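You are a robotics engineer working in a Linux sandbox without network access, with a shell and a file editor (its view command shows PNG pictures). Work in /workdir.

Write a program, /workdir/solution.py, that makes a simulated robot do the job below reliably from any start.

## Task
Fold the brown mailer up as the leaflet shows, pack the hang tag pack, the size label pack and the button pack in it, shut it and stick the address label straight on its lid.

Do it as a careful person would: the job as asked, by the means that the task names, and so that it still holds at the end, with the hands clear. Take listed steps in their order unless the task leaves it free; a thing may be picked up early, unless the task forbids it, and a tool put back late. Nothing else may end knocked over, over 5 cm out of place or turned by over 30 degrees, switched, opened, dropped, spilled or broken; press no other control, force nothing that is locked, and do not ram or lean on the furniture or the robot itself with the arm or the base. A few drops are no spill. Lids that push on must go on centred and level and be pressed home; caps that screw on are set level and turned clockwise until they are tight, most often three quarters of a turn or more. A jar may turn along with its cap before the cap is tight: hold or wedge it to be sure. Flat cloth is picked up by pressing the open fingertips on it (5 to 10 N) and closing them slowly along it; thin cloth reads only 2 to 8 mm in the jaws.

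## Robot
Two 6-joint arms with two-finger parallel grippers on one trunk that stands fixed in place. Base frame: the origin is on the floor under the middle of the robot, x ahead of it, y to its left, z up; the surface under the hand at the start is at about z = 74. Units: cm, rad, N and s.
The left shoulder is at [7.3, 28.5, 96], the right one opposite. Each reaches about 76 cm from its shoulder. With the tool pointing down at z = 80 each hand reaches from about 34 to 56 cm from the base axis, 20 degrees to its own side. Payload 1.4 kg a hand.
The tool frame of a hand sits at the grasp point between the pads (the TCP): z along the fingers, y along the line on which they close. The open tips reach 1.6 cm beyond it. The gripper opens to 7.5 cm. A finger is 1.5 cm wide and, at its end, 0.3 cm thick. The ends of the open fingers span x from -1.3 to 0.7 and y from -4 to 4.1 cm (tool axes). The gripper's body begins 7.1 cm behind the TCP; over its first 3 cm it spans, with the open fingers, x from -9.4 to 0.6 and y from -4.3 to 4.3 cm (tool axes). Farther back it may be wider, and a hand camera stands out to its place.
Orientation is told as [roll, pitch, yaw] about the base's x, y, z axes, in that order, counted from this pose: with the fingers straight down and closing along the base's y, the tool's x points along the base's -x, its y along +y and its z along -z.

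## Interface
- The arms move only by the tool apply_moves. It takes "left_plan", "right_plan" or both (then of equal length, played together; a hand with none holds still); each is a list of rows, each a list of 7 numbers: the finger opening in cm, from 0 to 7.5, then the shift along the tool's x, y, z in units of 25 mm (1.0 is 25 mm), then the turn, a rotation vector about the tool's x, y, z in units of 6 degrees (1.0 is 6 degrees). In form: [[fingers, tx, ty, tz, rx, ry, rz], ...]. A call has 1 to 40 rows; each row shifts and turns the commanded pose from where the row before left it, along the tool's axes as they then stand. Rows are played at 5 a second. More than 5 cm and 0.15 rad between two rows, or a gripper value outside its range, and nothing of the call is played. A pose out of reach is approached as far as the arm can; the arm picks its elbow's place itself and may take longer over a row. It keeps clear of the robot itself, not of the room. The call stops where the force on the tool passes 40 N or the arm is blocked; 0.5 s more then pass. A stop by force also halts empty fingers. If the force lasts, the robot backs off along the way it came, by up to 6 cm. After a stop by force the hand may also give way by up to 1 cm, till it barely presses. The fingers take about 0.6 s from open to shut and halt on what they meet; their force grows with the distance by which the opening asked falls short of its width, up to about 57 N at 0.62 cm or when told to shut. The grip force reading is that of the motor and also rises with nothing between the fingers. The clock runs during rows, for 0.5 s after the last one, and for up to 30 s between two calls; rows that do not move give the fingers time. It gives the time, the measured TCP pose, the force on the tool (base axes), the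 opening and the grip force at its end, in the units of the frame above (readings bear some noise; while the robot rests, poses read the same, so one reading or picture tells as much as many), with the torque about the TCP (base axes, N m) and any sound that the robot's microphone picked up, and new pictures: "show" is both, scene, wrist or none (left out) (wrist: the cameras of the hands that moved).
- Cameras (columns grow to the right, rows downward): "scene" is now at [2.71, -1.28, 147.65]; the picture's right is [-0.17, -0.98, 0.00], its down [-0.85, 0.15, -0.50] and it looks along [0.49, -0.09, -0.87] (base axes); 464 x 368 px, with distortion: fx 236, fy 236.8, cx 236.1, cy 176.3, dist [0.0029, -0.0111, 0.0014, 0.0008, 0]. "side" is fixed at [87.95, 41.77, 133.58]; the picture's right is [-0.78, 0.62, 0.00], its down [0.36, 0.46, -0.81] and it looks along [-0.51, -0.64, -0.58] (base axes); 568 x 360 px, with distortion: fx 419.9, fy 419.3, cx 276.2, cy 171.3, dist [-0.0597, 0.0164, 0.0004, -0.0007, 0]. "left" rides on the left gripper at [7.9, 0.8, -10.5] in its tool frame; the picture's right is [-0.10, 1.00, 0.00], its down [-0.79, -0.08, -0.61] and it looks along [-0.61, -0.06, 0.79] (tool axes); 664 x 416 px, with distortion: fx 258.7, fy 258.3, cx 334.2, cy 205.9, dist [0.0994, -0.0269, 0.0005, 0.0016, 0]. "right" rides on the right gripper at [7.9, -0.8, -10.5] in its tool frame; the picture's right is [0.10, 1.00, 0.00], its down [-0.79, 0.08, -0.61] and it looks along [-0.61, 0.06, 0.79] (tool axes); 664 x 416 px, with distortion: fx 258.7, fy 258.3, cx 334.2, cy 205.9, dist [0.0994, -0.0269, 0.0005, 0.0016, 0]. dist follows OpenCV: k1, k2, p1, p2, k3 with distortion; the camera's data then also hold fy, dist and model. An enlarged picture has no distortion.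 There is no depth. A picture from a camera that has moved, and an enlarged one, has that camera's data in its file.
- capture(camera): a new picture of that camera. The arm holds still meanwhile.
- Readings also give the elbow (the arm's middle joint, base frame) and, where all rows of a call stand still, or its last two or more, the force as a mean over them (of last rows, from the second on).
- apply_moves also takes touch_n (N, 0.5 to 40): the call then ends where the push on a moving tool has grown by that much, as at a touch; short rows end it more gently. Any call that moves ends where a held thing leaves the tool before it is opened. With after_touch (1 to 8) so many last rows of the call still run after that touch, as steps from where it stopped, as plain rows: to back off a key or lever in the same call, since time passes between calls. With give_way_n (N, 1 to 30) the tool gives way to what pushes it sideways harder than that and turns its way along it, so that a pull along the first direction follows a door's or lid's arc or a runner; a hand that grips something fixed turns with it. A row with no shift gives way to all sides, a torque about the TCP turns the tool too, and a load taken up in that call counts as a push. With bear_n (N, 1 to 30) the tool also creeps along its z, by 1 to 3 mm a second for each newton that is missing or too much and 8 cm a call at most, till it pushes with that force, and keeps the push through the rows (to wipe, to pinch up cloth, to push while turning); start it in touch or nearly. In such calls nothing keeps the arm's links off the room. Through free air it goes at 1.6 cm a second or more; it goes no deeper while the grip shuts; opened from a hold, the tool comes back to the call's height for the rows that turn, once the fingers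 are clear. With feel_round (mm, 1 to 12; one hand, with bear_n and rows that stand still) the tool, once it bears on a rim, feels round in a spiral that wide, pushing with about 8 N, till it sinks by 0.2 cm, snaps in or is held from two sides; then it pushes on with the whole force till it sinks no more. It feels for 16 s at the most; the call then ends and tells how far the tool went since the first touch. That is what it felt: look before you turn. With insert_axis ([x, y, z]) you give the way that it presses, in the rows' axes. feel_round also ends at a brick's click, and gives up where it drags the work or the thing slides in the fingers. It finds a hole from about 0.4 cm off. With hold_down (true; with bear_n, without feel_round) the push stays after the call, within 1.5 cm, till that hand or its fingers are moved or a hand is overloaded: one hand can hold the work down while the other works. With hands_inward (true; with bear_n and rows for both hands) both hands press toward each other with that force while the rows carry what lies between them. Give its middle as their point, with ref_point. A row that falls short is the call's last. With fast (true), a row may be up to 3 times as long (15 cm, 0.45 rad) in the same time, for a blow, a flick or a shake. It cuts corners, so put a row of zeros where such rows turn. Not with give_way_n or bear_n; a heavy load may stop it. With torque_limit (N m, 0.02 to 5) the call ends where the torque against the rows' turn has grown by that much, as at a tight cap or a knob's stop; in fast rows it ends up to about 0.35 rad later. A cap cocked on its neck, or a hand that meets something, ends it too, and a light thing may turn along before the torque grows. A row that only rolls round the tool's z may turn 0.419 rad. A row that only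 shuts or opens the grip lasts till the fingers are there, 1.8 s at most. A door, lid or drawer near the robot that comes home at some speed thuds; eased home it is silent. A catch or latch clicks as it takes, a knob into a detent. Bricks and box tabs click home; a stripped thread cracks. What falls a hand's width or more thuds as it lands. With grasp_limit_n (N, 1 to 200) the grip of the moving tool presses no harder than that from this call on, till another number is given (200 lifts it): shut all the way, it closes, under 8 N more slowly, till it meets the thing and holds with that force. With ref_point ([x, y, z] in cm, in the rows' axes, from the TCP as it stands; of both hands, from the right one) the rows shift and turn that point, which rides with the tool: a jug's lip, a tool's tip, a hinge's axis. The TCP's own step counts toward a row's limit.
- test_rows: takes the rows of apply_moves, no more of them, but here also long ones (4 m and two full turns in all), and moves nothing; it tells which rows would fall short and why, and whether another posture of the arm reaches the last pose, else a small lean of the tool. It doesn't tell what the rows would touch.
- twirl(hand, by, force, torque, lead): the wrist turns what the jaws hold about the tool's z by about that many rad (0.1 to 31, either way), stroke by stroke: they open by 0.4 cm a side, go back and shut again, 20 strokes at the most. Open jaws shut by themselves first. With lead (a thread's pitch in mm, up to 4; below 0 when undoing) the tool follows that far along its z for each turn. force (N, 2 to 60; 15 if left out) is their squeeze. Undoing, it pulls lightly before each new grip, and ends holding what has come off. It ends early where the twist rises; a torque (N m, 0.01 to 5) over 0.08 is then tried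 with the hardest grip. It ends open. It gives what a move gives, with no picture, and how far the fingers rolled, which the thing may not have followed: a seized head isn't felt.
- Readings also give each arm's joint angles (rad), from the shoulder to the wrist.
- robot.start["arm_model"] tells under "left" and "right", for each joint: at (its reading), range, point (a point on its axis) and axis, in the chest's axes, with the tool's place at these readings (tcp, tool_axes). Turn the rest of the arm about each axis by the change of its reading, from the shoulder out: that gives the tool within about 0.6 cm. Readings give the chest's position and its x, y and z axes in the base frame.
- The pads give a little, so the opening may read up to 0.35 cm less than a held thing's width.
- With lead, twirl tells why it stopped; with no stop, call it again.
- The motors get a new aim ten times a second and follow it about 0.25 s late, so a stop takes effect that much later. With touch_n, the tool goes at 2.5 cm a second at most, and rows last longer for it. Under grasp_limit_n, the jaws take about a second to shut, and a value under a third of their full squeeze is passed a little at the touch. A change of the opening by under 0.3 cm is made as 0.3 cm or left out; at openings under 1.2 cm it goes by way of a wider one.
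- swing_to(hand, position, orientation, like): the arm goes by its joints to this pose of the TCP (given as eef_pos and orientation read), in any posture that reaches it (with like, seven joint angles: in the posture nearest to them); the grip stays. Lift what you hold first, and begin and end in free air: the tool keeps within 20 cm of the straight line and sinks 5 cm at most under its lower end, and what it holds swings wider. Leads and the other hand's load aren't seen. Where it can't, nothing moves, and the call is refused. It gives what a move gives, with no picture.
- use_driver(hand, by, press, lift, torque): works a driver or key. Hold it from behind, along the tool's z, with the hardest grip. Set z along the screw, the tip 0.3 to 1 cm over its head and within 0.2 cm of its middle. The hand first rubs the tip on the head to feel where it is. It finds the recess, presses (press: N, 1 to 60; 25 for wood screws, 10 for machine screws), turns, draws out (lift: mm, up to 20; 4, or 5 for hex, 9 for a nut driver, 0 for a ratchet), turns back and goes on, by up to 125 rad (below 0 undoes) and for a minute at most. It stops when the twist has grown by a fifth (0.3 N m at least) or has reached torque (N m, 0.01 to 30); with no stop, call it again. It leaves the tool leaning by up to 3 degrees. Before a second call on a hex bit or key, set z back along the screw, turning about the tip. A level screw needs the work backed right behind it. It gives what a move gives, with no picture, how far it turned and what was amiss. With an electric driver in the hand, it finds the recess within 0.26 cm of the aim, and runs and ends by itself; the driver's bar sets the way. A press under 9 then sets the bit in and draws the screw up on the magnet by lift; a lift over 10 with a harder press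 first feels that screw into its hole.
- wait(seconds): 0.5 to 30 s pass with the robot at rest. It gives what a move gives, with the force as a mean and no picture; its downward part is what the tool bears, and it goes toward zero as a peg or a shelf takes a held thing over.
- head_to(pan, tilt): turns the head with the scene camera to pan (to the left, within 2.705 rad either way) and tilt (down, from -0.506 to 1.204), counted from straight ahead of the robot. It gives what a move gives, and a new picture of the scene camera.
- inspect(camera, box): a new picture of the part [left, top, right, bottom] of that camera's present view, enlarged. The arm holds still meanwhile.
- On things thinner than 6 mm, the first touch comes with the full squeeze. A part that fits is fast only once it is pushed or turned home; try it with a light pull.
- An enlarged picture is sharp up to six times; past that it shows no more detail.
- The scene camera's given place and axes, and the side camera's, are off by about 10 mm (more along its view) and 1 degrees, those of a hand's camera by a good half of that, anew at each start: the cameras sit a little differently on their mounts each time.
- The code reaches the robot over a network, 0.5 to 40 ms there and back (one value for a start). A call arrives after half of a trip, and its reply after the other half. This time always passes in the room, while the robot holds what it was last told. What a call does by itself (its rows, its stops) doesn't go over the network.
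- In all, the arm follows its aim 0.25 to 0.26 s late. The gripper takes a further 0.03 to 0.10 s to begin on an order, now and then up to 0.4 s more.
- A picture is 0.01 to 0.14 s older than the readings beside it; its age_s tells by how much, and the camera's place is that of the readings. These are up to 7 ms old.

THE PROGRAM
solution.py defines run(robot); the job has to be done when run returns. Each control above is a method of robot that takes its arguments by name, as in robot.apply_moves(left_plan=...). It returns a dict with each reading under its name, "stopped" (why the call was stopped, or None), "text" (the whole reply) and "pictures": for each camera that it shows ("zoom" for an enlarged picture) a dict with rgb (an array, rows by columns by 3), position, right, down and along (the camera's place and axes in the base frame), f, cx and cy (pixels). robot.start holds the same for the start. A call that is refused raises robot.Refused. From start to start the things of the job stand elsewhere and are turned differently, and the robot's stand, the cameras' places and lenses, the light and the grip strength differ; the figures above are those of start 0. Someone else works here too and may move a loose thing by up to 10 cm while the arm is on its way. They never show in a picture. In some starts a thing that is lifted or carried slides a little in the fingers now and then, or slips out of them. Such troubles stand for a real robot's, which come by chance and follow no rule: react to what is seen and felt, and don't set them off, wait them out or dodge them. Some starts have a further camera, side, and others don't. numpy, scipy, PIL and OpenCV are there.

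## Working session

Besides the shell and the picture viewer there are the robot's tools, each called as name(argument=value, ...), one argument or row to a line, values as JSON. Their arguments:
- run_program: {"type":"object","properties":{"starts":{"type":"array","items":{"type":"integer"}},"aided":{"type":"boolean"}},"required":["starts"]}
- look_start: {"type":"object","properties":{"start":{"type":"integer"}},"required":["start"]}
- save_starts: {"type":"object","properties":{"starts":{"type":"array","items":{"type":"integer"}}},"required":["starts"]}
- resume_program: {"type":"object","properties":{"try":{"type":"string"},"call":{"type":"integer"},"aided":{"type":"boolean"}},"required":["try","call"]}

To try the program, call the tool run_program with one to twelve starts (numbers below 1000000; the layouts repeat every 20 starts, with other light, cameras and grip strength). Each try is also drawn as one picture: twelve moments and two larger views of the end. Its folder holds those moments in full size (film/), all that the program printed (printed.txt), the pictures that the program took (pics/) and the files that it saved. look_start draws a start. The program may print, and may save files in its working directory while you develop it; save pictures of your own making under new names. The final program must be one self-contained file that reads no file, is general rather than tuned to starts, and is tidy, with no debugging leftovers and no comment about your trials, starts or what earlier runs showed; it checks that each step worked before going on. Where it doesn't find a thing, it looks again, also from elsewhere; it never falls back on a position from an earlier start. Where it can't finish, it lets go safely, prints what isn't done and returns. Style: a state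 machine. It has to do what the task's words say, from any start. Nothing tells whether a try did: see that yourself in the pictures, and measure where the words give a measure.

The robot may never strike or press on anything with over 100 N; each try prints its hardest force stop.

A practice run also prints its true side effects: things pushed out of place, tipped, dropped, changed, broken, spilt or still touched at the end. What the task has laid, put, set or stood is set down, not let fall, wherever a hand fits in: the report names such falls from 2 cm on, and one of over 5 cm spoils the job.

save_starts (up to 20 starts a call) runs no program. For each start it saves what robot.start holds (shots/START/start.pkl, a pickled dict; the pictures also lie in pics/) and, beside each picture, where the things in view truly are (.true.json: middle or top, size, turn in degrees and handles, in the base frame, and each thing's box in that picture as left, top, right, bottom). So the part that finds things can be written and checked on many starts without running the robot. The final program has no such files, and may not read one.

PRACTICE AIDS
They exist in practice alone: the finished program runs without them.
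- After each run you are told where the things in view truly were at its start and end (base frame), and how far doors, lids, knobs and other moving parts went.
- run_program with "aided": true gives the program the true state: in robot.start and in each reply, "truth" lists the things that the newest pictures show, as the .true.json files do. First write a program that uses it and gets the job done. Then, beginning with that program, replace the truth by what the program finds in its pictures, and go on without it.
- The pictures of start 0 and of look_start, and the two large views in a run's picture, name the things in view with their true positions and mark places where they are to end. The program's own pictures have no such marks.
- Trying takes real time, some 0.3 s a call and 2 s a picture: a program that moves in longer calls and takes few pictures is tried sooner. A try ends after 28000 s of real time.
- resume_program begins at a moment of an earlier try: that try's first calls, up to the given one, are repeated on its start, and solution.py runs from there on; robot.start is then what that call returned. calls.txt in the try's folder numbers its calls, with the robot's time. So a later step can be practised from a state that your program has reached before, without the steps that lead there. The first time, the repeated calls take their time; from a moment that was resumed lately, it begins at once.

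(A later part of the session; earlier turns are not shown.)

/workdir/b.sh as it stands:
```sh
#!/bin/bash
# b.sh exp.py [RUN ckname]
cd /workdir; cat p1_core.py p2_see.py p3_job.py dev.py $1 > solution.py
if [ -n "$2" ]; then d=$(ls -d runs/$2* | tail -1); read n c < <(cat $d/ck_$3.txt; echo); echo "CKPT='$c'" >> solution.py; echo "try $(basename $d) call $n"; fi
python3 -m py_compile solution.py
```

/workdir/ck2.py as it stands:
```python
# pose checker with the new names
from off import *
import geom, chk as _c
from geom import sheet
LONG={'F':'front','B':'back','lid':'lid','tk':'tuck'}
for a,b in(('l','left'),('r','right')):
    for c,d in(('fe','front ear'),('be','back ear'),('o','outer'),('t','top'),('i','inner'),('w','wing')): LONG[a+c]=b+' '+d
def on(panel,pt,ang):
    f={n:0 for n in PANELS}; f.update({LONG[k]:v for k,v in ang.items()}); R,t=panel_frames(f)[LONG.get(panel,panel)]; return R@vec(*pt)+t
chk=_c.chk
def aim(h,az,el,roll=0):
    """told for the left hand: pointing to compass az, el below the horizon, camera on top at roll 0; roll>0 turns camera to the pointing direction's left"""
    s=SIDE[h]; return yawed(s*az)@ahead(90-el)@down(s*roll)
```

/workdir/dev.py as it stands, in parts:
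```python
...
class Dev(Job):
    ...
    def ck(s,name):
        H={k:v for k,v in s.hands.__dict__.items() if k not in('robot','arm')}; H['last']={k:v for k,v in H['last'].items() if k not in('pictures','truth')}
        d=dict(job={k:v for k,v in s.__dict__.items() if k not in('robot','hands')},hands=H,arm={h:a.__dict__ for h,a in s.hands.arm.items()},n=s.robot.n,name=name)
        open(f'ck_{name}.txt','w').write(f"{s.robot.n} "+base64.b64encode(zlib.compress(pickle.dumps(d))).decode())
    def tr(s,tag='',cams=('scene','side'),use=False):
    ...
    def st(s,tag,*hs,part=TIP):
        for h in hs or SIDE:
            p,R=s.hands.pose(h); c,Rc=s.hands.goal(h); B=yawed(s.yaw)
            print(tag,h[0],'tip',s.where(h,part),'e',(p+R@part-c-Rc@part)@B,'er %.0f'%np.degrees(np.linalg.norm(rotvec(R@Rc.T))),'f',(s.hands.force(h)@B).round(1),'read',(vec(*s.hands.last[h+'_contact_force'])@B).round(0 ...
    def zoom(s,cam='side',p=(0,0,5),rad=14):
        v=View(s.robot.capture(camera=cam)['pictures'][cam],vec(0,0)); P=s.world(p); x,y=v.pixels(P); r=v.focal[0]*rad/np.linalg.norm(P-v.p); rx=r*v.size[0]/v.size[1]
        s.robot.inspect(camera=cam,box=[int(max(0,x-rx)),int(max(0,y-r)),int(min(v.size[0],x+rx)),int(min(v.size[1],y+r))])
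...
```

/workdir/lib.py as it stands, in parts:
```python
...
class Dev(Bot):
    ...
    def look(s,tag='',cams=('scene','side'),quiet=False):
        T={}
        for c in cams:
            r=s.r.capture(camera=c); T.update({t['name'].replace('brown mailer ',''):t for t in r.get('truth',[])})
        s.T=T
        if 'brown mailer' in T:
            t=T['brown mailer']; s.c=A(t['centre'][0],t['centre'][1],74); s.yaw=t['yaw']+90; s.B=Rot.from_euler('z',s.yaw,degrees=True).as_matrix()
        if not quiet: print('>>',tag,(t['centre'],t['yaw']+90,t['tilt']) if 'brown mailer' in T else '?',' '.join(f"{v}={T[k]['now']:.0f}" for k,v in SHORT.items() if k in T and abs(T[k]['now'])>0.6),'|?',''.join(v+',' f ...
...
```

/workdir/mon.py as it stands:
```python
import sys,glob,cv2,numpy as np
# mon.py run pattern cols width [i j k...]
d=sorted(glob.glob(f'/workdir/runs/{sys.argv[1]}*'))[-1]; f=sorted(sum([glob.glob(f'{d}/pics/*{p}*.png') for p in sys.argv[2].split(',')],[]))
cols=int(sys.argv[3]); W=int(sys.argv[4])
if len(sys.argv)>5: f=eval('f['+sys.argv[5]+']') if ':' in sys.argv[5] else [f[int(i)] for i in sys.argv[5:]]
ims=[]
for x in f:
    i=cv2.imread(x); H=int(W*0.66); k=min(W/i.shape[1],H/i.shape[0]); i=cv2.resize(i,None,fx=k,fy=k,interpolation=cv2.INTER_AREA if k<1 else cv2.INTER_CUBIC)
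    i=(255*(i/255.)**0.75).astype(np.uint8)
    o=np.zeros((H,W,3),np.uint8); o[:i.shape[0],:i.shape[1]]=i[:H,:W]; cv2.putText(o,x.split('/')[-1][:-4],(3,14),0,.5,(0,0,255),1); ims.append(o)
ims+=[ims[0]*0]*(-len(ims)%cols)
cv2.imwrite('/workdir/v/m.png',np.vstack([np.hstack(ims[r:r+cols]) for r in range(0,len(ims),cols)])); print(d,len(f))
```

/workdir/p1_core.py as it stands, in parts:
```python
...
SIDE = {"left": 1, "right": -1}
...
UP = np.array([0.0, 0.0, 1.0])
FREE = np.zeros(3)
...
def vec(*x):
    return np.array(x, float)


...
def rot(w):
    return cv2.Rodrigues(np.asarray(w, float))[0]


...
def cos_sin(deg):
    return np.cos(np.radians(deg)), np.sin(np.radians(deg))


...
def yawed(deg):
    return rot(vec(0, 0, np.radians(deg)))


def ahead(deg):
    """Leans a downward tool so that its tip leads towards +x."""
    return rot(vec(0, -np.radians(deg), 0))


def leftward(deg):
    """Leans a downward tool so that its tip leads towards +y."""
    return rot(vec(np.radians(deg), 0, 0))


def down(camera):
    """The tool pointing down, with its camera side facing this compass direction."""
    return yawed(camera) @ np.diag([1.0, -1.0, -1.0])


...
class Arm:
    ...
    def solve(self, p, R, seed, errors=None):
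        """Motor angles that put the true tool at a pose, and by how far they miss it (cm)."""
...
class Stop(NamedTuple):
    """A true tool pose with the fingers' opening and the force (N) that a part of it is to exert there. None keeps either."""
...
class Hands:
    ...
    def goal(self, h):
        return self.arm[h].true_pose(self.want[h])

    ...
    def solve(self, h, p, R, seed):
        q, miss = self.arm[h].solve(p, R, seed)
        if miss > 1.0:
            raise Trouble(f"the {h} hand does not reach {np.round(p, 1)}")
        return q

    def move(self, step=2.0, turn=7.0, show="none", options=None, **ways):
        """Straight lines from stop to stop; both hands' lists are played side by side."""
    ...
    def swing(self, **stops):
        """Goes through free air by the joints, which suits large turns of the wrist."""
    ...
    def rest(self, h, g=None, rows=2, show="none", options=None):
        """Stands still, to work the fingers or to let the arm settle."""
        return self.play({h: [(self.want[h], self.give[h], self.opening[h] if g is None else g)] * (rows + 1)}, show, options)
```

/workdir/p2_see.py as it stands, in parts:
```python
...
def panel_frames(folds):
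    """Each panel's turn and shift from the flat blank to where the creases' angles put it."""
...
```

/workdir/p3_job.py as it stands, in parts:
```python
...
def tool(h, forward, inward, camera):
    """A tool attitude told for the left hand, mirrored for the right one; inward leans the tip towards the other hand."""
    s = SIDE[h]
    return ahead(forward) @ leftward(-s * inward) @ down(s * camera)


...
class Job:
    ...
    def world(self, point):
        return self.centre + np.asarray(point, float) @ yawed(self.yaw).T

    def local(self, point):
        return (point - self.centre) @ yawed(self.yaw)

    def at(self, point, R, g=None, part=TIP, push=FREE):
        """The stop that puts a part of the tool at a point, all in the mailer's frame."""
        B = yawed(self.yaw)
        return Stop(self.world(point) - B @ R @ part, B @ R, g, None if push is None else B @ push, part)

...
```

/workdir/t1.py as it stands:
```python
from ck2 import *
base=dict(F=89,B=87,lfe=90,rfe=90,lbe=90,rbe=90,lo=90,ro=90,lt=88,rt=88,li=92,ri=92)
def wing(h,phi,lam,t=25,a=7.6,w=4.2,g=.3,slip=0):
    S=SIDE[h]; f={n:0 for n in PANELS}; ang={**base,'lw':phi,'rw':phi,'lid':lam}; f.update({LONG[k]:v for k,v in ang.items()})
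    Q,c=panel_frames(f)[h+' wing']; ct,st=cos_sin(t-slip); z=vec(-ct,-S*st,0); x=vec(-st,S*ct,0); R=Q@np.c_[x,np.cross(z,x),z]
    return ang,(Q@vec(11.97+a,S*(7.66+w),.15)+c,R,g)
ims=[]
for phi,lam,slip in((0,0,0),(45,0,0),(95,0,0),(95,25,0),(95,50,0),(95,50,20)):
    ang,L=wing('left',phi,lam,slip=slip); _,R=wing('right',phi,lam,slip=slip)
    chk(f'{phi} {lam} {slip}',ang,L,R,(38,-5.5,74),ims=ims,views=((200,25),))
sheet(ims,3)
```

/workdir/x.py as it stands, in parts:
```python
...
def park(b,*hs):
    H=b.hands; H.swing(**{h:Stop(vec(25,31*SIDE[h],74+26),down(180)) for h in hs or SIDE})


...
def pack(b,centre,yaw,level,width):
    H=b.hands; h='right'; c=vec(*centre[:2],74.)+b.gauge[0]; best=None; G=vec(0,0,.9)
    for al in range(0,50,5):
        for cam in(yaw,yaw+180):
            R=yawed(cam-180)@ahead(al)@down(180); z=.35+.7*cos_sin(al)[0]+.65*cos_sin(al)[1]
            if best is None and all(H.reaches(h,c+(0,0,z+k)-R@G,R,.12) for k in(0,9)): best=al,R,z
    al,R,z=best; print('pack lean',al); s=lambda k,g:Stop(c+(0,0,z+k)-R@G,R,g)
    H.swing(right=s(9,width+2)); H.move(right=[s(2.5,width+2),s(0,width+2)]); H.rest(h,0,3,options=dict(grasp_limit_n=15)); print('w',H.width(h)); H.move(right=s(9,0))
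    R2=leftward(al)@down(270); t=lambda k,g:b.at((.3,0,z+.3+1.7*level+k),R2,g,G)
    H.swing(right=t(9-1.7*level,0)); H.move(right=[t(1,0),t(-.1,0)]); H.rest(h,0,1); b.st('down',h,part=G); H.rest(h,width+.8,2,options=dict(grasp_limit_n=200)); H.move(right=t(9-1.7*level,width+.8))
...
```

View /workdir/v/g.png

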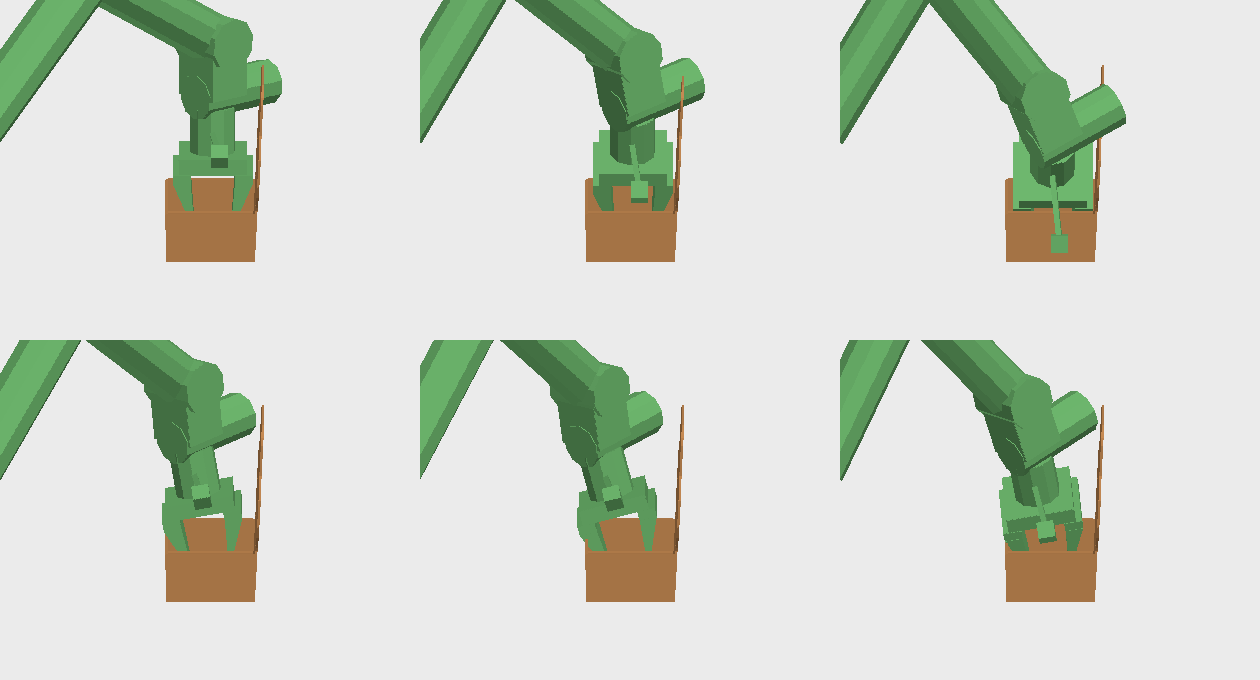

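```bash
cd /workdir
python3 - <<'EOF'
s=open('xl.py').read()
a=s.index("    R2=leftward(al)@down(270)"); 
s=s[:a]+'''    t=lambda k,g,u=.6,v=0,f=9:b.at((u,v,z+.3+k),ahead(f)@leftward(al)@down(270),g,G); k=1.7*level+.35
    p=H.goal(h)[0]; q=b.local(p)
    if q[1]>-24 and q[0]>3: H.move(right=Stop(b.world((q[0]-2,-26,q[2])),R))
    H.swing(right=t(9,0,-1,-22,15)); H.move(right=[t(9,0,-.5,0,15),t(k+1.5,0),t(k-.2,0)]); H.rest(h,0,1); b.st('down',h,part=G); H.rest(h,width+.7,2,options=dict(grasp_limit_n=200)); H.move(right=[t(k+2,None),t(9,None,-.5,0,15),t(10,None,-1,-22,15)])
def wing_grip(b,h,t=45,a=7.4,w=3.9):
    S=SIDE[h]; ct,st=cos_sin(t); z=vec(-ct,-S*st,0); x=vec(-st,S*ct,0); R=np.c_[x,np.cross(z,x),z]
    def f(phi,g=None,back=0,lam=None,push=FREE):
        Q,c=panel_frames({**b.folds,h+' wing':phi,'lid':b.folds['lid'] if lam is None else lam})[h+' wing']; return b.at(Q@(vec(11.97+a,S*(7.66+w),.15)-back*z)+c,Q@R,g,push=push)
    return f
def wings(b,top=114,end=96,lid=47,a=6.5,w=3.8):
    H=b.hands; L=wing_grip(b,'left',25,7.6,4.2); R=wing_grip(b,'right',50); l0=b.folds['lid']
    H.swing(left=L(0,4,6),right=R(0,4,6)); H.move(left=L(0,4),right=R(0,4)); H.move(left=[L(0,0)]*4,right=[R(0,0)]*4); b.st('shut'); b.tr()
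    A=list(np.arange(12,top,12))+[top,top]; H.move(left=[L(min(x,30)) for x in A],right=[R(x) for x in A]); b.st('top'); b.tr()
    r=.6*(top-16); H.move(left=[L(x) for x in np.linspace(30,60,5)],right=[R(x) for x in np.linspace(top,r,5)]); H.rest('right',3,1); H.move(right=R(r,3,6))
    def f(phi,lam,off=0):
        Q,c=panel_frames({**b.folds,'right wing':phi,'lid':lam})['right wing']; F=.22*max(0,min(phi-r,.4*phi+9.6))/w
        return b.at(Q@vec(11.97+a,-(7.66+w),-off)+c,tool('right',0,40,180),0,vec(.4*(1-phi/100),0,1.6),F*Q[:,2]*(off==0))
    s=f(r,l0,3.5); H.swing(right=s._replace(p=s.p+(0,0,5))); H.move(right=[s,f(r,l0)]); b.st('touch'); b.tr()
    dn=-5*UP; K=np.linspace(0,1,6)[1:]; F=lambda x:f(x,l0).push@yawed(b.yaw)
    H.move(left=[L(60+k*(end-60),push=dn-F(r+k*(100-r))) for k in K],right=[f(r+k*(100-r),l0) for k in K]); b.st('in'); b.tr('',['scene','side','left']); b.ck('W')
    A=list(np.linspace(l0,lid,7)[1:])+[lid]; H.move(left=[L(end,lam=x,push=dn*.5-F(100)) for x in A],right=[f(100,x) for x in A]); b.st('tilted'); b.tr('',['scene','side','left'])
    H.move(left=[L(90,lam=lid)]*2,right=[f(88,lid,k) for k in(.01,3)]); H.rest('left',1.4,2); H.move(left=L(90,1.4,5,lid)); b.tr('rest',['scene','side','left','right'],True)
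'''
open('xl.py','w').write(s)
EOF
cat > x1.py <<'EOF'
def run(robot):
    b=Dev(robot); H=b.hands
    for i,(c,y,w) in enumerate((((48.7,-31.8),155,4.5),((55.5,-23.6),-112,4.5),((27.8,-24.1),-94,4.2))): pack(b,c,y,i,w)
    park(b); b.tr('',['scene','side'],True); b.ck('P'); b.zoom('scene')
    if abs(b.yaw-5)>8: return
    wings(b); H.move(**{h:Stop(H.goal(h)[0]+(0,7*SIDE[h],7),H.goal(h)[1]) for h in SIDE}); park(b); b.tr('',['scene','side'],True); b.ck('WI'); b.zoom('scene')
EOF
cat xl.py x1.py > x.py; ./b.sh x.py 075 L
```

```text
try 075_start9 call 645
```

resume_program(
  try="075_start9",
  call=645,
  aided=true,
)

```text
start 9: the program crashed; ended at 833 s after 41 calls; force stops 0; side effects: none; picture: runs/077_start9/film.png
truly, at the start (base frame, cm): brown mailer middle [39.2, 0.7, 74.1], turned -84.0 degrees; hang tag pack middle [48.7, -31.8, 74.8], turned 155.0 degrees; brown mailer inside top [39.6, 0.7, 74.3], turned -84.0 degrees; size label pack middle [55.3, -17.5, 74.8], turned -117.0 degrees; button pack middle [30.2, -20.9, 74.8], turned -93.0 degrees; address label middle [50.1, 25.4, 81.5], turned -56.0 degrees; brown mailer left front ear middle [29.4, 10.7, 74.1], turned to -0.0 degrees (shut 90.0, open 0.0); brown mailer left outer wall middle [37.9, 12.6, 74.1], turned to -0.0 degrees (shut 90.0, open 0.0); brown mailer left wall top middle [37.5, 16.1, 74.1], turned to 0.0 degrees (shut 90.0, open 0.0); brown mailer right inner wall middle [41.2, -18.1, 74.1], turned to 0.0 degrees (shut 90.0, open 0.0); brown mailer front wall middle [30.4, -0.2, 74.1], turned to 0.0 degrees (shut 90.0, open 0.0); brown mailer left inner wall middle [37.1, 19.5, 74.1], turned to 0.0 degrees (shut 90.0, open 0.0); brown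 mailer right front ear middle [31.7, -11.2, 74.1], turned to -0.0 degrees (shut 90.0, open 0.0); brown mailer right wall top middle [40.8, -14.7, 74.1], turned to 0.0 degrees (shut 90.0, open 0.0); brown mailer right outer wall middle [40.4, -11.2, 74.1], turned to -0.0 degrees (shut 90.0, open 0.0); brown mailer left back ear middle [46.6, 12.5, 74.1], turned to 0.0 degrees (shut 90.0, open 0.0)
truly, at the end (base frame, cm): brown mailer middle [39.7, -4.9, 74.1], turned -85.0 degrees; hang tag pack middle [40.0, -4.2, 75.1], turned -85.0 degrees; brown mailer inside top [40.1, -4.9, 74.3], turned -85.0 degrees; size label pack middle [40.2, -4.6, 76.8], turned -85.0 degrees; button pack middle [40.1, -4.5, 78.5], turned -85.0 degrees; address label middle [50.1, 25.4, 81.5], turned -56.0 degrees; brown mailer right wall top middle [40.4, -13.4, 80.5], turned to 86.3 degrees (shut 90.0, open 0.0); brown mailer right lid wing middle [46.5, -14.4, 86.0], turned to 0.4 degrees (shut 90.0, open 0.0); brown mailer right outer wall middle [40.4, -13.7, 77.3], turned to 89.6 degrees (shut 90.0, open 0.0); brown mailer right inner wall middle [40.4, -13.0, 77.4], turned to 93.0 degrees (shut 90.0, open 0.0); yellow t-shirt middle [36.0, 52.3, 76.6], its own corners (two of the hem, then the upper outer ends) [[41.6, 56.8, 76.0], [41.3, 53.6, 74.5], [35.7, 55.1, 74.5], [41.4, 41.9, 74.5]], the middle of its top edge [32.6, 50.7, 74.8], 23% lying open; brown mailer left lid wing middle [44.8, 5.6, 86.0], turned to 0.2 degrees (shut 90.0, open 0.0); brown mailer right back ear middle [43.6, -13.1, 77.2], turned to 89.5 degrees (shut 90.0, open 0.0); brown mailer left wall top middle [38.9, 3.6, 80.5], turned to 79.4 degrees (shut 90.0, open 0.0); brown mailer tuck flap middle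 [46.0, -4.4, 94.2], turned to -0.2 degrees (shut 90.0, open 0.0); brown mailer front wall middle [34.0, -5.4, 77.3], turned to 89.2 degrees (shut 90.0, open 0.0)
truly, parts that move: brown mailer left front ear turns from 90 (shut) to 0 (open) degrees: -0 at the start, -0 to -0 on the way, -0 at the end; brown mailer left outer wall turns from 90 (shut) to 0 (open) degrees: -0 at the start, -0 to 89.6 on the way, 89.6 at the end; brown mailer left wall top turns from 90 (shut) to 0 (open) degrees: 0 at the start, 0 to 79.4 on the way, 79.4 at the end; brown mailer right inner wall turns from 90 (shut) to 0 (open) degrees: 0 at the start, 0 to 93 on the way, 93 at the end; brown mailer front wall turns from 90 (shut) to 0 (open) degrees: 0 at the start, 0 to 89.2 on the way, 89.2 at the end; brown mailer left inner wall turns from 90 (shut) to 0 (open) degrees: 0 at the start, 0 to 99.8 on the way, 99.8 at the end; brown mailer right front ear turns from 90 (shut) to 0 (open) degrees: -0 at the start, -0 to -0 on the way, -0 at the end; brown mailer right wall top turns from 90 (shut) to 0 (open) degrees: 0 at the start, 0 to 86.3 on the way, 86.3 at the end
pack lean 0
w 4.45
down r tip [0.43 0.18 2.23] e [-0.17  0.18  0.73] er 0 f [ 1.1 -0.1 -3.4] read [-1. -1.  4.] g 4.45
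pack lean 10
w 4.42
down r tip [0.57 0.   3.54] e [-0.04  0.    0.24] er 0 f [ 0.3  0.2 -1.2] read [-0. -0.  2.] g 4.42
pack lean 0
w 4.16
down r tip [0.59 0.27 4.97] e [-0.01  0.27  0.07] er 0 f [ 0.3 -0.1 -0.6] read [-0.  1.  0.] g 4.16
>>  ([39.7, -4.9, 74.1], 5.0, 0) F=89 rbe=90 lt=79 ro=90 rt=86 ri=93
Traceback (most recent call last):
  File "solution.py", line 980, in run
    wings(b); H.move(**{h:Stop(H.goal(h)[0]+(0,7*SIDE[h],7),H.goal(h)[1]) for h in SIDE}); park(b); b.tr('',['scene','side'],True); b.ck('WI'); b.zoom('scene')
    ~~~~~^^^
  File "solution.py", line 964, in wings
    H.swing(left=L(0,4,6),right=R(0,4,6)); H.move(left=L(0,4),right=R(0,4)); H.move(left=[L(0,0)]*4,right=[R(0,0)]*4); b.st('shut'); b.tr()
    ~~~~~~~^^^^^^^^^^^^^^^^^^^^^^^^^^^^^^
  File "solution.py", line 252, in swing
    tracks[h] = [(self.want[h], self.give[h], g), (self.solve(h, p, R, self.want[h]), np.zeros(6), g)]
                                                   ~~~~~~~~~~^^^^^^^^^^^^^^^^^^^^^^^
  File "solution.py", line 226, in solve
    raise Trouble(f"the {h} hand does not reach {np.round(p, 1)}")
<run_path>.Trouble: the right hand does not reach [ 49.5 -20.   92.7]
```

```bash
cd /workdir; cat > t2.py <<'EOF'
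exec(open('t1.py').read().split('ims=[]')[0])
print(H.arm['right'].limits)
for h in SIDE:
  for t in(25,35,45,55):
    for c,yaw in(((39.7,-4.9,74),5),((38,-5.5,74),0),((38,-5.5,74),-5)):
        o=f'{h} t{t} {c} {yaw}'
        for phi,back in((0,6),(0,0),(20,0),(112,0)):
            ang,(p,R,g)=wing(h,phi,0,t=t); B=yawed(yaw); q,m=H.arm[h].solve(vec(*c)+B@(p-(back+1.6)*R[:,2]),B@R,H.want[h]); mm=np.abs(H.arm[h].limits-q[:,None]).min(1)
            o+=f' | miss {m:.1f} j{mm.argmin()} {mm.min():.2f}'
        print(o)
EOF
python3 t2.py
```

```text
[[-2.58  3.02]
 [-1.54  2.06]
 [ 0.03  3.05]
 [-1.54  1.54]
 [ 0.03  3.11]
 [-2.06  2.06]]
left t25 (39.7, -4.9, 74) 5 | miss 0.0 j3 0.33 | miss 0.0 j3 0.54 | miss 0.0 j3 0.74 | miss 0.0 j3 0.42
left t25 (38, -5.5, 74) 0 | miss 0.0 j3 0.29 | miss 0.0 j3 0.50 | miss 0.0 j3 0.71 | miss 0.0 j3 0.46
left t25 (38, -5.5, 74) -5 | miss 0.0 j3 0.18 | miss 0.0 j3 0.41 | miss 0.0 j3 0.65 | miss 0.0 j3 0.50
left t35 (39.7, -4.9, 74) 5 | miss 0.0 j3 0.49 | miss 0.0 j3 0.70 | miss 0.0 j3 0.98 | miss 0.0 j3 0.52
left t35 (38, -5.5, 74) 0 | miss 0.0 j3 0.42 | miss 0.0 j3 0.65 | miss 0.0 j3 0.95 | miss 0.0 j3 0.58
left t35 (38, -5.5, 74) -5 | miss 0.0 j3 0.30 | miss 0.0 j3 0.53 | miss 0.0 j3 0.87 | miss 0.0 j3 0.65
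left t45 (39.7, -4.9, 74) 5 | miss 0.0 j3 0.63 | miss 0.0 j4 0.81 | miss 0.0 j4 1.01 | miss 0.0 j3 0.62
left t45 (38, -5.5, 74) 0 | miss 0.0 j3 0.54 | miss 0.0 j3 0.79 | miss 0.0 j4 0.98 | miss 0.0 j3 0.70
left t45 (38, -5.5, 74) -5 | miss 0.0 j3 0.39 | miss 0.0 j3 0.64 | miss 0.0 j4 0.93 | miss 0.0 j3 0.80
left t55 (39.7, -4.9, 74) 5 | miss 0.0 j4 0.60 | miss 0.0 j4 0.64 | miss 0.0 j4 0.89 | miss 0.0 j4 0.64
left t55 (38, -5.5, 74) 0 | miss 0.0 j4 0.59 | miss 0.0 j4 0.62 | miss 0.0 j4 0.85 | miss 0.0 j4 0.65
left t55 (38, -5.5, 74) -5 | miss 0.0 j3 0.46 | miss 0.0 j4 0.59 | miss 0.0 j4 0.78 | miss 0.0 j4 0.68
right t25 (39.7, -4.9, 74) 5 | miss 0.0 j3 0.09 | miss 0.0 j3 0.34 | miss 0.0 j3 0.59 | miss 0.0 j3 0.69
right t25 (38, -5.5, 74) 0 | miss 0.0 j3 0.22 | miss 0.0 j3 0.46 | miss 0.0 j3 0.68 | miss 0.0 j3 0.69
right t25 (38, -5.5, 74) -5 | miss 0.0 j3 0.30 | miss 0.0 j3 0.53 | miss 0.0 j3 0.74 | miss 0.0 j3 0.66
right t35 (39.7, -4.9, 74) 5 | miss 0.0 j3 0.11 | miss 0.0 j3 0.36 | miss 0.0 j3 0.73 | miss 0.0 j3 0.88
right t35 (38, -5.5, 74) 0 | miss 0.0 j3 0.25 | miss 0.0 j3 0.50 | miss 0.0 j3 0.83 | miss 0.0 j3 0.85
right t35 (38, -5.5, 74) -5 | miss 0.0 j3 0.35 | miss 0.0 j3 0.60 | miss 0.0 j3 0.91 | miss 0.0 j3 0.79
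right t45 (39.7, -4.9, 74) 5 | miss 0.0 j3 0.08 | miss 0.0 j3 0.37 | miss 0.0 j4 0.82 | miss 0.0 j4 0.94
right t45 (38, -5.5, 74) 0 | miss 0.0 j3 0.25 | miss 0.0 j3 0.53 | miss 0.0 j4 0.84 | miss 0.0 j4 0.89
right t45 (38, -5.5, 74) -5 | miss 0.0 j3 0.37 | miss 0.0 j3 0.65 | miss 0.0 j4 0.88 | miss 0.0 j4 0.86
right t55 (39.7, -4.9, 74) 5 | miss 0.0 j3 0.01 | miss 0.0 j3 0.34 | miss 0.0 j4 0.65 | miss 0.0 j4 0.78
right t55 (38, -5.5, 74) 0 | miss 0.0 j3 0.20 | miss 0.0 j5 0.50 | miss 0.0 j4 0.67 | miss 0.0 j4 0.72
right t55 (38, -5.5, 74) -5 | miss 0.0 j3 0.35 | miss 0.0 j4 0.58 | miss 0.0 j4 0.71 | miss 0.0 j4 0.68
```

```bash
cd /workdir; python3 - <<'EOF'
s=open('xl.py').read()
s=s.replace("def f(phi,g=None,back=0,lam=None,push=FREE):","def f(phi,g=None,back=0,lam=None,push=FREE,turn=0):").replace("-back*z)+c,Q@R,g,push=push)","-back*z)+c,Q@rot(vec(S*np.radians(turn),0,0))@R,g,push=push)")
s=s.replace("H.swing(left=L(0,4,6),right=R(0,4,6))","H.swing(left=L(0,4,5,turn=12),right=R(0,4,5,turn=12))")
open('xl.py','w').write(s)
EOF
cat > x1.py <<'EOF'
def run(robot):
    b=Dev(robot); H=b.hands
    wings(b); H.move(**{h:Stop(H.goal(h)[0]+(0,7*SIDE[h],7),H.goal(h)[1]) for h in SIDE}); park(b); b.tr('',['scene','side'],True); b.ck('WI'); b.zoom('scene')
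EOF
cat xl.py x1.py > x.py; ./b.sh x.py 077 P
```

```text
try 077_start9 call 684
```

resume_program(
  try="077_start9",
  call=684,
  aided=true,
)

```text
start 9: the program ran to its end; ended at 869 s after 41 calls; force stops 0; side effects: none; picture: runs/078_start9/film.png
truly, at the start (base frame, cm): brown mailer middle [39.2, 0.7, 74.1], turned -84.0 degrees; hang tag pack middle [48.7, -31.8, 74.8], turned 155.0 degrees; brown mailer inside top [39.6, 0.7, 74.3], turned -84.0 degrees; size label pack middle [55.3, -17.5, 74.8], turned -117.0 degrees; button pack middle [30.2, -20.9, 74.8], turned -93.0 degrees; address label middle [50.1, 25.4, 81.5], turned -56.0 degrees; brown mailer left front ear middle [29.4, 10.7, 74.1], turned to -0.0 degrees (shut 90.0, open 0.0); brown mailer left outer wall middle [37.9, 12.6, 74.1], turned to -0.0 degrees (shut 90.0, open 0.0); brown mailer left wall top middle [37.5, 16.1, 74.1], turned to 0.0 degrees (shut 90.0, open 0.0); brown mailer right inner wall middle [41.2, -18.1, 74.1], turned to 0.0 degrees (shut 90.0, open 0.0); brown mailer front wall middle [30.4, -0.2, 74.1], turned to 0.0 degrees (shut 90.0, open 0.0); brown mailer left inner wall middle [37.1, 19.5, 74.1], turned to 0.0 degrees (shut 90.0, open 0.0); brown mailer right front ear middle [31.7, -11.2, 74.1], turned to -0.0 degrees (shut 90.0, open 0.0); brown mailer right wall top middle [40.8, -14.7, 74.1], turned to 0.0 degrees (shut 90.0, open 0.0); brown mailer right outer wall middle [40.4, -11.2, 74.1], turned to -0.0 degrees (shut 90.0, open 0.0); brown mailer left back ear middle [46.6, 12.5, 74.1], turned to 0.0 degrees (shut 90.0, open 0.0)
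truly, at the end (base frame, cm): brown mailer middle [40.7, -4.6, 74.1], turned -83.0 degrees; hang tag pack middle [41.0, -4.0, 75.1], turned -82.0 degrees; brown mailer inside top [41.1, -4.5, 74.3], turned -83.0 degrees; size label pack middle [41.2, -4.2, 76.8], turned -83.0 degrees; button pack middle [41.0, -4.1, 78.5], turned -82.0 degrees; address label middle [50.1, 25.4, 81.5], turned -56.0 degrees; brown mailer right lid wing middle [43.5, -12.8, 85.0], turned to 69.3 degrees (shut 90.0, open 0.0); brown mailer right wall top middle [41.8, -13.0, 80.5], turned to 86.2 degrees (shut 90.0, open 0.0); brown mailer tuck flap middle [42.0, -4.4, 93.5], turned to -0.8 degrees (shut 90.0, open 0.0); yellow t-shirt middle [36.0, 52.3, 76.6], its own corners (two of the hem, then the upper outer ends) [[41.6, 56.8, 76.0], [41.3, 53.6, 74.5], [35.7, 55.1, 74.5], [41.4, 41.9, 74.5]], the middle of its top edge [32.6, 50.7, 74.8], 23% lying open; brown mailer left lid wing middle [41.2, 3.7, 85.0], turned to 77.5 degrees (shut 90.0, open 0.0); brown mailer right outer wall middle [41.8, -13.4, 77.3], turned to 89.6 degrees (shut 90.0, open 0.0); brown mailer right inner wall middle [41.7, -12.7, 77.4], turned to 93.1 degrees (shut 90.0, open 0.0); brown mailer left wall top middle [39.6, 3.8, 80.5], turned to 79.3 degrees (shut 90.0, open 0.0); brown mailer left front ear middle [36.4, 3.4, 77.2], turned to 89.5 degrees (shut 90.0, open 0.0); brown mailer front wall middle [35.0, -5.3, 77.3], turned to 89.4 degrees (shut 90.0, open 0.0)
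truly, parts that move: brown mailer left front ear turns from 90 (shut) to 0 (open) degrees: -0 at the start, -0 to 89.5 on the way, 89.5 at the end; brown mailer left outer wall turns from 90 (shut) to 0 (open) degrees: -0 at the start, -0 to 89.7 on the way, 89.6 at the end; brown mailer left wall top turns from 90 (shut) to 0 (open) degrees: 0 at the start, 0 to 79.4 on the way, 79.3 at the end; brown mailer right inner wall turns from 90 (shut) to 0 (open) degrees: 0 at the start, 0 to 93.1 on the way, 93.1 at the end; brown mailer front wall turns from 90 (shut) to 0 (open) degrees: 0 at the start, 0 to 89.4 on the way, 89.4 at the end; brown mailer left inner wall turns from 90 (shut) to 0 (open) degrees: 0 at the start, 0 to 99.9 on the way, 99.9 at the end; brown mailer right front ear turns from 90 (shut) to 0 (open) degrees: -0 at the start, -0 to -0 on the way, -0 at the end; brown mailer right wall top turns from 90 (shut) to 0 (open) degrees: 0 at the start, 0 to 86.3 on the way, 86.2 at the end
shut l tip [ 6.74 11.97 14.12] e [-0.    0.11  0.11] er 0 f [ 0.1 -0.4 -0.5] read [-2.  1.  1.] g 0.19
shut r tip [  6.72 -11.67  13.86] e [-0.01 -0.11  0.06] er 0 f [-0.5  0.2  0.1] read [ 0. -0.  1.] g 0.22
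>>  ([40.0, -4.9, 74.2], 5.0, 1) rbe=90 lo=90 lt=79 ro=90 rt=86 ri=93 lid=-2
top l tip [ 4.82 11.37 14.23] e [0.16 0.07 0.06] er 1 f [ 0.2 -0.4 -0.2] read [ 0. -0.  1.] g 0.19
top r tip [ 3.26 -6.07 14.07] e [ 0.08  0.01 -0.02] er 0 f [-1.  -0.1  0.6] read [-1. -0.  0.] g 0.22
>>  ([40.3, -4.9, 74.2], 5.0, 0) rbe=90 lo=90 lt=79 ro=90 rt=86 ri=93 lid=-3 lw=29 rw=114
touch l tip [ 3.08  9.81 14.32] e [-0.04  0.05  0.04] er 1 f [ 0.1 -0.2 -0.3] read [0. 1. 0.] g 0.19
touch r tip [ 3.8  -9.98 12.86] e [ 0.14 -0.23 -0.29] er 0 f [0.2 0.2 0.2] read [ 3. -0. -1.] g 0.0
>>  ([40.4, -5.1, 74.2], 7.0, 0) rbe=90 lt=79 li=100 ro=90 rt=86 ri=93 lid=-3 lw=58 rw=65
in l tip [ 2.3   6.89 14.25] e [-0.28 -0.33 -0.08] er 1 f [-0.5 -1.7 -4.6] read [-1.  3.  4.] g 0.19
in r tip [ 2.87 -6.79 13.25] e [-0.04  0.36  0.05] er 1 f [0.4 1.3 0.2] read [ 4. -2. -0.] g 0.0
>>  ([40.4, -5.1, 74.2], 7.0, 0) rbe=90 lo=90 lt=79 li=100 ro=90 rt=86 ri=93 lid=-3 tk=-1 lw=94 rw=109
tilted l tip [-2.34  6.78  9.36] e [-0.29 -0.44  0.15] er 1 f [ 1.7 -2.3 -3.4] read [-1.  1.  4.] g 0.19
tilted r tip [-1.04 -6.83  8.98] e [-0.04  0.32  0.3 ] er 1 f [ 0.3  1.8 -0.2] read [-1. -1. -1.] g 0.0
>>  ([40.5, -5.1, 74.3], 7.0, 1) F=89 lfe=90 lo=90 lt=79 li=100 ro=90 rt=86 ri=93 lid=42 lw=94 rw=109
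>> rest ([40.7, -4.6, 74.1], 7.0, 0) F=89 lfe=90 lo=90 lt=79 li=100 ro=90 rt=86 ri=93 lw=78 rw=69
>>  ([40.7, -4.6, 74.1], 7.0, 0) F=89 lfe=90 lt=79 ro=90 rt=86 ri=93 tk=-1 lw=78 rw=69
```

```bash
cd /workdir
cat >> xl.py <<'EOF'
def tilt(b,end=96,lid=50,a=6.5,w=3.8,r=59):
    H=b.hands; L=wing_grip(b,'left',25,7.6,4.2); l0=b.folds['lid']; dn=-5*UP
    def f(phi,lam,off=0):
        Q,c=panel_frames({**b.folds,'right wing':phi,'lid':lam})['right wing']; F=.22*max(0,min(phi-r,.4*phi+9.6))/w
        return b.at(Q@vec(11.97+a,-(7.66+w),-off)+c,tool('right',0,40,180),0,vec(.4*(1-phi/100),0,1.6),F*Q[:,2]*(off==0))
    F=lambda x:f(x,l0).push@yawed(b.yaw)
    A=list(np.linspace(l0,lid,7)[1:])+[lid]; H.move(left=[L(end,lam=x,push=dn*.5-F(100)) for x in A],right=[f(100,x) for x in A])
    H.move(left=[L(90,lam=lid,push=dn*.5)]*2,right=[f(88,lid,k) for k in(.01,3)]); b.tr('tilted',['scene','side','left'])
    s=on_lid(b,lid,3); H.move(right=[Stop(H.goal('right')[0]+(0,0,6),s.R),s,on_lid(b,lid)]); b.st('lid')
    H.move(left=L(90,lam=lid)); H.rest('left',1.4,2); H.move(left=L(90,1.4,5,lid)); b.tr('left off',['scene','side','left','right'],True)
def on_lid(b,lam,off=0,a=4.5,v=-2,n=1):
    Q,c=panel_frames({**b.folds,'lid':lam})['lid']; F=.34*(.4*lam+9.6)/a/cos_sin(lam)[1]*n
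    return b.at(Q@vec(11.97+a,v,-off)+c,tool('right',0,35,180),0,vec(.3,0,1.6),-F*UP*(off==0))
def on_tuck(b,lam,th,off=0,r=4.2,v=1,mu=.5):
    Q,c=panel_frames({**b.folds,'lid':lam,'tuck':th})['tuck']; F=.32*min(th,.4*th+9.6)/r
    return b.at(Q@vec(22.95+r,v,-off)+c,tool('left',np.interp(th,[0,60,105],[15,20,50]),25,180),0,vec(np.interp(th,[20,50,70],[.6,0,-.5]),0,1.6),F*(Q[:,2]-mu*Q[:,0]*np.interp(th,[70,100],[1,0]))*(off==0))
def tuck(b,lid=50):
    H=b.hands; look=lambda t:(b.st(t),b.tr('',['scene','side','left','right']))
    s=on_tuck(b,lid,0,3); p,R=H.goal('left'); H.move(left=Stop(p+(0,5,9),R)); H.swing(left=s._replace(p=s.p+(0,2,4))); H.move(left=[s,on_tuck(b,lid,0)]); look('0'); b.ck('T0')
    for A in((15,30,45),(60,75,90),(100,110,110)):
        H.move(left=[on_tuck(b,lid,x) for x in A]); look(str(A[-1]))
    for A in(((56,110),(62,108)),((66,106),(69,103))):
        H.move(left=[on_tuck(b,l,x,r=4.2-(l-50)*.04) for l,x in A],right=[on_lid(b,l,n=1.5) for l,x in A]); look(str(A[-1]))
    H.move(left=[on_tuck(b,69,90,k) for k in(.5,4)]); look('off')
    H.move(right=[on_lid(b,l,n=2.5) for l in(76,83,90,92)]); look('down')
    H.move(right=[on_lid(b,90,k) for k in(.01,4)]); look('free')
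EOF
cat > x1.py <<'EOF'
def run(robot):
    b=Dev(robot); H=b.hands
    tilt(b); b.ck('T'); tuck(b); H.move(**{h:Stop(H.goal(h)[0]+(0,7*SIDE[h],7),H.goal(h)[1]) for h in SIDE}); park(b); b.tr('',['scene','side'],True); b.ck('S'); b.zoom('scene')
EOF
cat xl.py x1.py > x.py; ./b.sh x.py 078 W
```

```text
try 078_start9 call 706
```

resume_program(
  try="078_start9",
  call=706,
  aided=true,
)

```text
start 9: the program ran to its end; ended at 889 s after 69 calls; force stops 0; side effects: none; picture: runs/079_start9/film.png
truly, at the start (base frame, cm): brown mailer middle [39.2, 0.7, 74.1], turned -84.0 degrees; hang tag pack middle [48.7, -31.8, 74.8], turned 155.0 degrees; brown mailer inside top [39.6, 0.7, 74.3], turned -84.0 degrees; size label pack middle [55.3, -17.5, 74.8], turned -117.0 degrees; button pack middle [30.2, -20.9, 74.8], turned -93.0 degrees; address label middle [50.1, 25.4, 81.5], turned -56.0 degrees; brown mailer left front ear middle [29.4, 10.7, 74.1], turned to -0.0 degrees (shut 90.0, open 0.0); brown mailer left outer wall middle [37.9, 12.6, 74.1], turned to -0.0 degrees (shut 90.0, open 0.0); brown mailer left wall top middle [37.5, 16.1, 74.1], turned to 0.0 degrees (shut 90.0, open 0.0); brown mailer right inner wall middle [41.2, -18.1, 74.1], turned to 0.0 degrees (shut 90.0, open 0.0); brown mailer front wall middle [30.4, -0.2, 74.1], turned to 0.0 degrees (shut 90.0, open 0.0); brown mailer left inner wall middle [37.1, 19.5, 74.1], turned to 0.0 degrees (shut 90.0, open 0.0); brown mailer right front ear middle [31.7, -11.2, 74.1], turned to -0.0 degrees (shut 90.0, open 0.0); brown mailer right wall top middle [40.8, -14.7, 74.1], turned to 0.0 degrees (shut 90.0, open 0.0); brown mailer right outer wall middle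 [40.4, -11.2, 74.1], turned to -0.0 degrees (shut 90.0, open 0.0); brown mailer left back ear middle [46.6, 12.5, 74.1], turned to 0.0 degrees (shut 90.0, open 0.0)
truly, at the end (base frame, cm): brown mailer middle [35.7, -2.0, 74.1], turned -117.0 degrees; hang tag pack middle [36.4, -1.9, 75.1], turned -116.0 degrees; brown mailer inside top [36.0, -2.2, 74.3], turned -117.0 degrees; size label pack middle [36.4, -2.2, 76.8], turned -116.0 degrees; button pack middle [36.5, -2.1, 78.5], turned -116.0 degrees; address label middle [50.1, 25.4, 81.5], turned -56.0 degrees; brown mailer right lid wing middle [33.7, -11.0, 85.4], turned to 61.4 degrees (shut 90.0, open 0.0); brown mailer right wall top middle [31.7, -9.6, 80.5], turned to 86.2 degrees (shut 90.0, open 0.0); brown mailer right outer wall middle [31.6, -9.9, 77.3], turned to 89.6 degrees (shut 90.0, open 0.0); brown mailer tuck flap middle [37.9, -3.2, 93.9], turned to -1.3 degrees (shut 90.0, open 0.0); brown mailer right inner wall middle [31.9, -9.3, 77.4], turned to 93.2 degrees (shut 90.0, open 0.0); brown mailer right front ear middle [28.9, -8.1, 77.2], turned to 89.5 degrees (shut 90.0, open 0.0); brown mailer left lid wing middle [42.2, 4.9, 85.4], turned to 51.5 degrees (shut 90.0, open 0.0); yellow t-shirt middle [36.0, 52.3, 76.6], its own corners (two of the hem, then the upper outer ends) [[41.6, 56.8, 76.0], [41.3, 53.6, 74.5], [35.7, 55.1, 74.5], [41.4, 41.9, 74.5]], the middle of its top edge [32.6, 50.7, 74.8], 23% lying open; brown mailer left front ear middle [36.8, 7.0, 77.2], turned to 89.5 degrees (shut 90.0, open 0.0); brown mailer left wall top middle [39.6, 5.5, 80.5], turned to 79.2 degrees (shut 90.0, open 0.0)
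truly, parts that move: brown mailer left front ear turns from 90 (shut) to 0 (open) degrees: -0 at the start, -0 to 89.5 on the way, 89.5 at the end; brown mailer left outer wall turns from 90 (shut) to 0 (open) degrees: -0 at the start, -0 to 89.7 on the way, 89.6 at the end; brown mailer left wall top turns from 90 (shut) to 0 (open) degrees: 0 at the start, 0 to 79.4 on the way, 79.2 at the end; brown mailer right inner wall turns from 90 (shut) to 0 (open) degrees: 0 at the start, 0 to 93.2 on the way, 93.2 at the end; brown mailer front wall turns from 90 (shut) to 0 (open) degrees: 0 at the start, 0 to 89.5 on the way, 89.5 at the end; brown mailer left inner wall turns from 90 (shut) to 0 (open) degrees: 0 at the start, 0 to 100 on the way, 100 at the end; brown mailer right front ear turns from 90 (shut) to 0 (open) degrees: -0 at the start, -0 to 89.5 on the way, 89.5 at the end; brown mailer right wall top turns from 90 (shut) to 0 (open) degrees: 0 at the start, 0 to 86.3 on the way, 86.2 at the end
2
45 l tip [-6.76  1.88 12.28] e [ 0.35  0.88 -0.78] er 2 f [ 0.3 -0.2 -0.3] read [ 0. -2.  0.] g 0.0
45 r tip [ 4.88 -2.45  8.89] e [ 0.41 -0.68 -0.8 ] er 2 f [-0.7  0.6 -1.2] read [-0.  1.  1.] g 0.0
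>>  ([36.9, -2.8, 74.1], -22.0, 0) F=89 B=90 rbe=90 ro=90 rt=86 ri=93 lid=14 tk=-1 lw=52 rw=62
90 l tip [-5.06  1.91  9.59] e [ 1.09  0.91 -0.24] er 3 f [0.  0.2 0. ] read [ 0. -0.  2.] g 0.0
90 r tip [ 4.87 -2.45  8.88] e [ 0.4  -0.68 -0.81] er 2 f [-0.7  0.6 -1.2] read [1. 1. 0.] g 0.0
>>  ([36.9, -2.8, 74.1], -22.0, 0) F=89 B=90 rbe=90 lt=79 ro=90 rt=86 ri=93 lid=14 tk=-1 rw=62
110 l tip [-4.84  1.99  9.43] e [-0.01  0.99  0.41] er 7 f [ 19.7 -14.1 -11. ] read [-0.  0.  0.] g 0.0
110 r tip [ 4.87 -2.44  8.88] e [ 0.4  -0.67 -0.81] er 2 f [-0.7  0.6 -1.2] read [-1. -0.  0.] g 0.0
>>  ([36.9, -2.8, 74.1], -22.0, 0) F=89 B=90 rbe=90 lt=79 ro=90 rt=86 ri=93 lid=14 tk=-1 rw=62
(62, 108) l tip [-4.82  2.01  9.39] e [0.48 1.01 2.03] er 7 f [ 30.9 -25.4 -22.3] read [-1.  1. -0.] g 0.0
(62, 108) r tip [ 2.16 -2.97  7.32] e [ 0.27 -0.97 -1.29] er 3 f [ 0.   1.3 -1.8] read [3. 0. 0.] g 0.0
>>  ([36.4, -2.6, 74.1], -25.0, 0) F=89 B=90 rbe=90 lt=79 ro=90 rt=86 ri=93 lid=14 tk=-1 rw=62
(69, 103) l tip [-4.83  2.    9.39] e [0.85 1.   3.  ] er 5 f [ 35.5 -31.2 -28.6] read [-1.  0.  0.] g 0.0
(69, 103) r tip [ 2.08 -2.91  7.12] e [ 0.43 -0.91 -0.99] er 3 f [ 0.3  2.  -3. ] read [ 1. -1.  1.] g 0.0
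>>  ([36.4, -2.6, 74.1], -25.0, 0) F=89 B=90 rbe=90 lt=79 ro=90 rt=86 ri=93 lid=14 tk=-1 rw=62
off l tip [-11.52   1.42  10.15] e [-1.02  0.42  2.85] er 8 f [ 26.2 -35.8 -36.4] read [ 1. -1. -0.] g 0.0
off r tip [ 2.08 -2.91  7.13] e [ 0.43 -0.91 -0.98] er 3 f [ 0.3  2.1 -3.1] read [ 1. -0. -0.] g 0.0
>>  ([36.4, -2.6, 74.1], -25.0, 0) F=89 B=90 rbe=90 ro=90 rt=86 ri=93 lid=14 tk=-1 lw=52 rw=62
down l tip [-11.54   1.42  10.13] e [-1.03  0.41  2.83] er 8 f [ 26.2 -35.7 -36.3] read [ 1. -0.  0.] g 0.0
down r tip [ 1.14 -3.61  4.18] e [-0.2  -1.61 -2.17] er 5 f [ 0.5  2.3 -4.1] read [-1. -2.  1.] g 0.0
>>  ([35.8, -2.3, 74.1], -27.0, 0) F=89 B=90 rbe=90 li=100 ro=90 rt=86 ri=93 lid=14 tk=-1 rw=61
free l tip [-11.54   1.42  10.13] e [-1.03  0.41  2.83] er 8 f [ 26.2 -35.7 -36.3] read [0. 0. 0.] g 0.0
free r tip [ 1.61 -2.   10.77] e [0.36 0.   0.27] er 0 f [ 0.8  1.6 -1.4] read [-1. -0. -1.] g 0.0
>>  ([35.7, -2.0, 74.1], -27.0, 0) F=90 B=90 rbe=90 ro=90 rt=86 ri=93 lid=14 tk=-1 lw=52 rw=61
>>  ([35.7, -2.0, 74.1], -27.0, 0) lfe=90 rbe=90 lt=79 ro=90 rt=86 ri=93 tk=-1 lw=52 rw=61
```

```bash
cd /workdir; head -12 runs/079_start9/printed.txt; python3 mon.py 079 side 3 560 -13:-7
```

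```text
>> tilted ([40.5, -5.0, 74.2], 7.0, 1) F=89 lfe=90 lo=90 lt=79 li=100 ro=90 rt=86 ri=93 lid=45 lw=88 rw=88
lid l tip [-2.43  7.47  8.84] e [-0.23 -0.19  0.07] er 0 f [ 2.2 -0.7 -3.3] read [-1.  1.  2.] g 0.19
lid r tip [ 4.49 -2.48  9.13] e [ 1.13 -0.48 -0.56] er 2 f [-1.8  0.  -1.3] read [5. 0. 2.] g 0.0
>> left off ([38.7, -5.0, 74.1], 2.0, 0) B=91 lfe=90 lo=90 lt=79 li=100 rt=86 ri=93 lid=29 lw=86 rw=85
0 l tip [-5.55  1.1  15.95] e [ 0.07  0.1  -0.29] er 1 f [0.1 0.1 0.8] read [ 0. -1.  1.] g 0.0
0 r tip [ 4.89 -2.45  8.89] e [ 0.42 -0.68 -0.8 ] er 2 f [-0.6  0.6 -1.3] read [1. 1. 1.] g 0.0
>>  ([36.9, -2.8, 74.1], -22.0, 0) B=90 lbe=90 rbe=90 lt=79 ro=90 rt=86 ri=93 lid=14 tk=-1 lw=52 rw=62
45 l tip [-6.76  1.88 12.28] e [ 0.35  0.88 -0.78] er 2 f [ 0.3 -0.2 -0.3] read [ 0. -2.  0.] g 0.0
45 r tip [ 4.88 -2.45  8.89] e [ 0.41 -0.68 -0.8 ] er 2 f [-0.7  0.6 -1.2] read [-0.  1.  1.] g 0.0
>>  ([36.9, -2.8, 74.1], -22.0, 0) F=89 B=90 rbe=90 ro=90 rt=86 ri=93 lid=14 tk=-1 lw=52 rw=62
90 l tip [-5.06  1.91  9.59] e [ 1.09  0.91 -0.24] er 3 f [0.  0.2 0. ] read [ 0. -0.  2.] g 0.0
90 r tip [ 4.87 -2.45  8.88] e [ 0.4  -0.68 -0.81] er 2 f [-0.7  0.6 -1.2] read [1. 1. 0.] g 0.0
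/workdir/runs/079_start9 5
```

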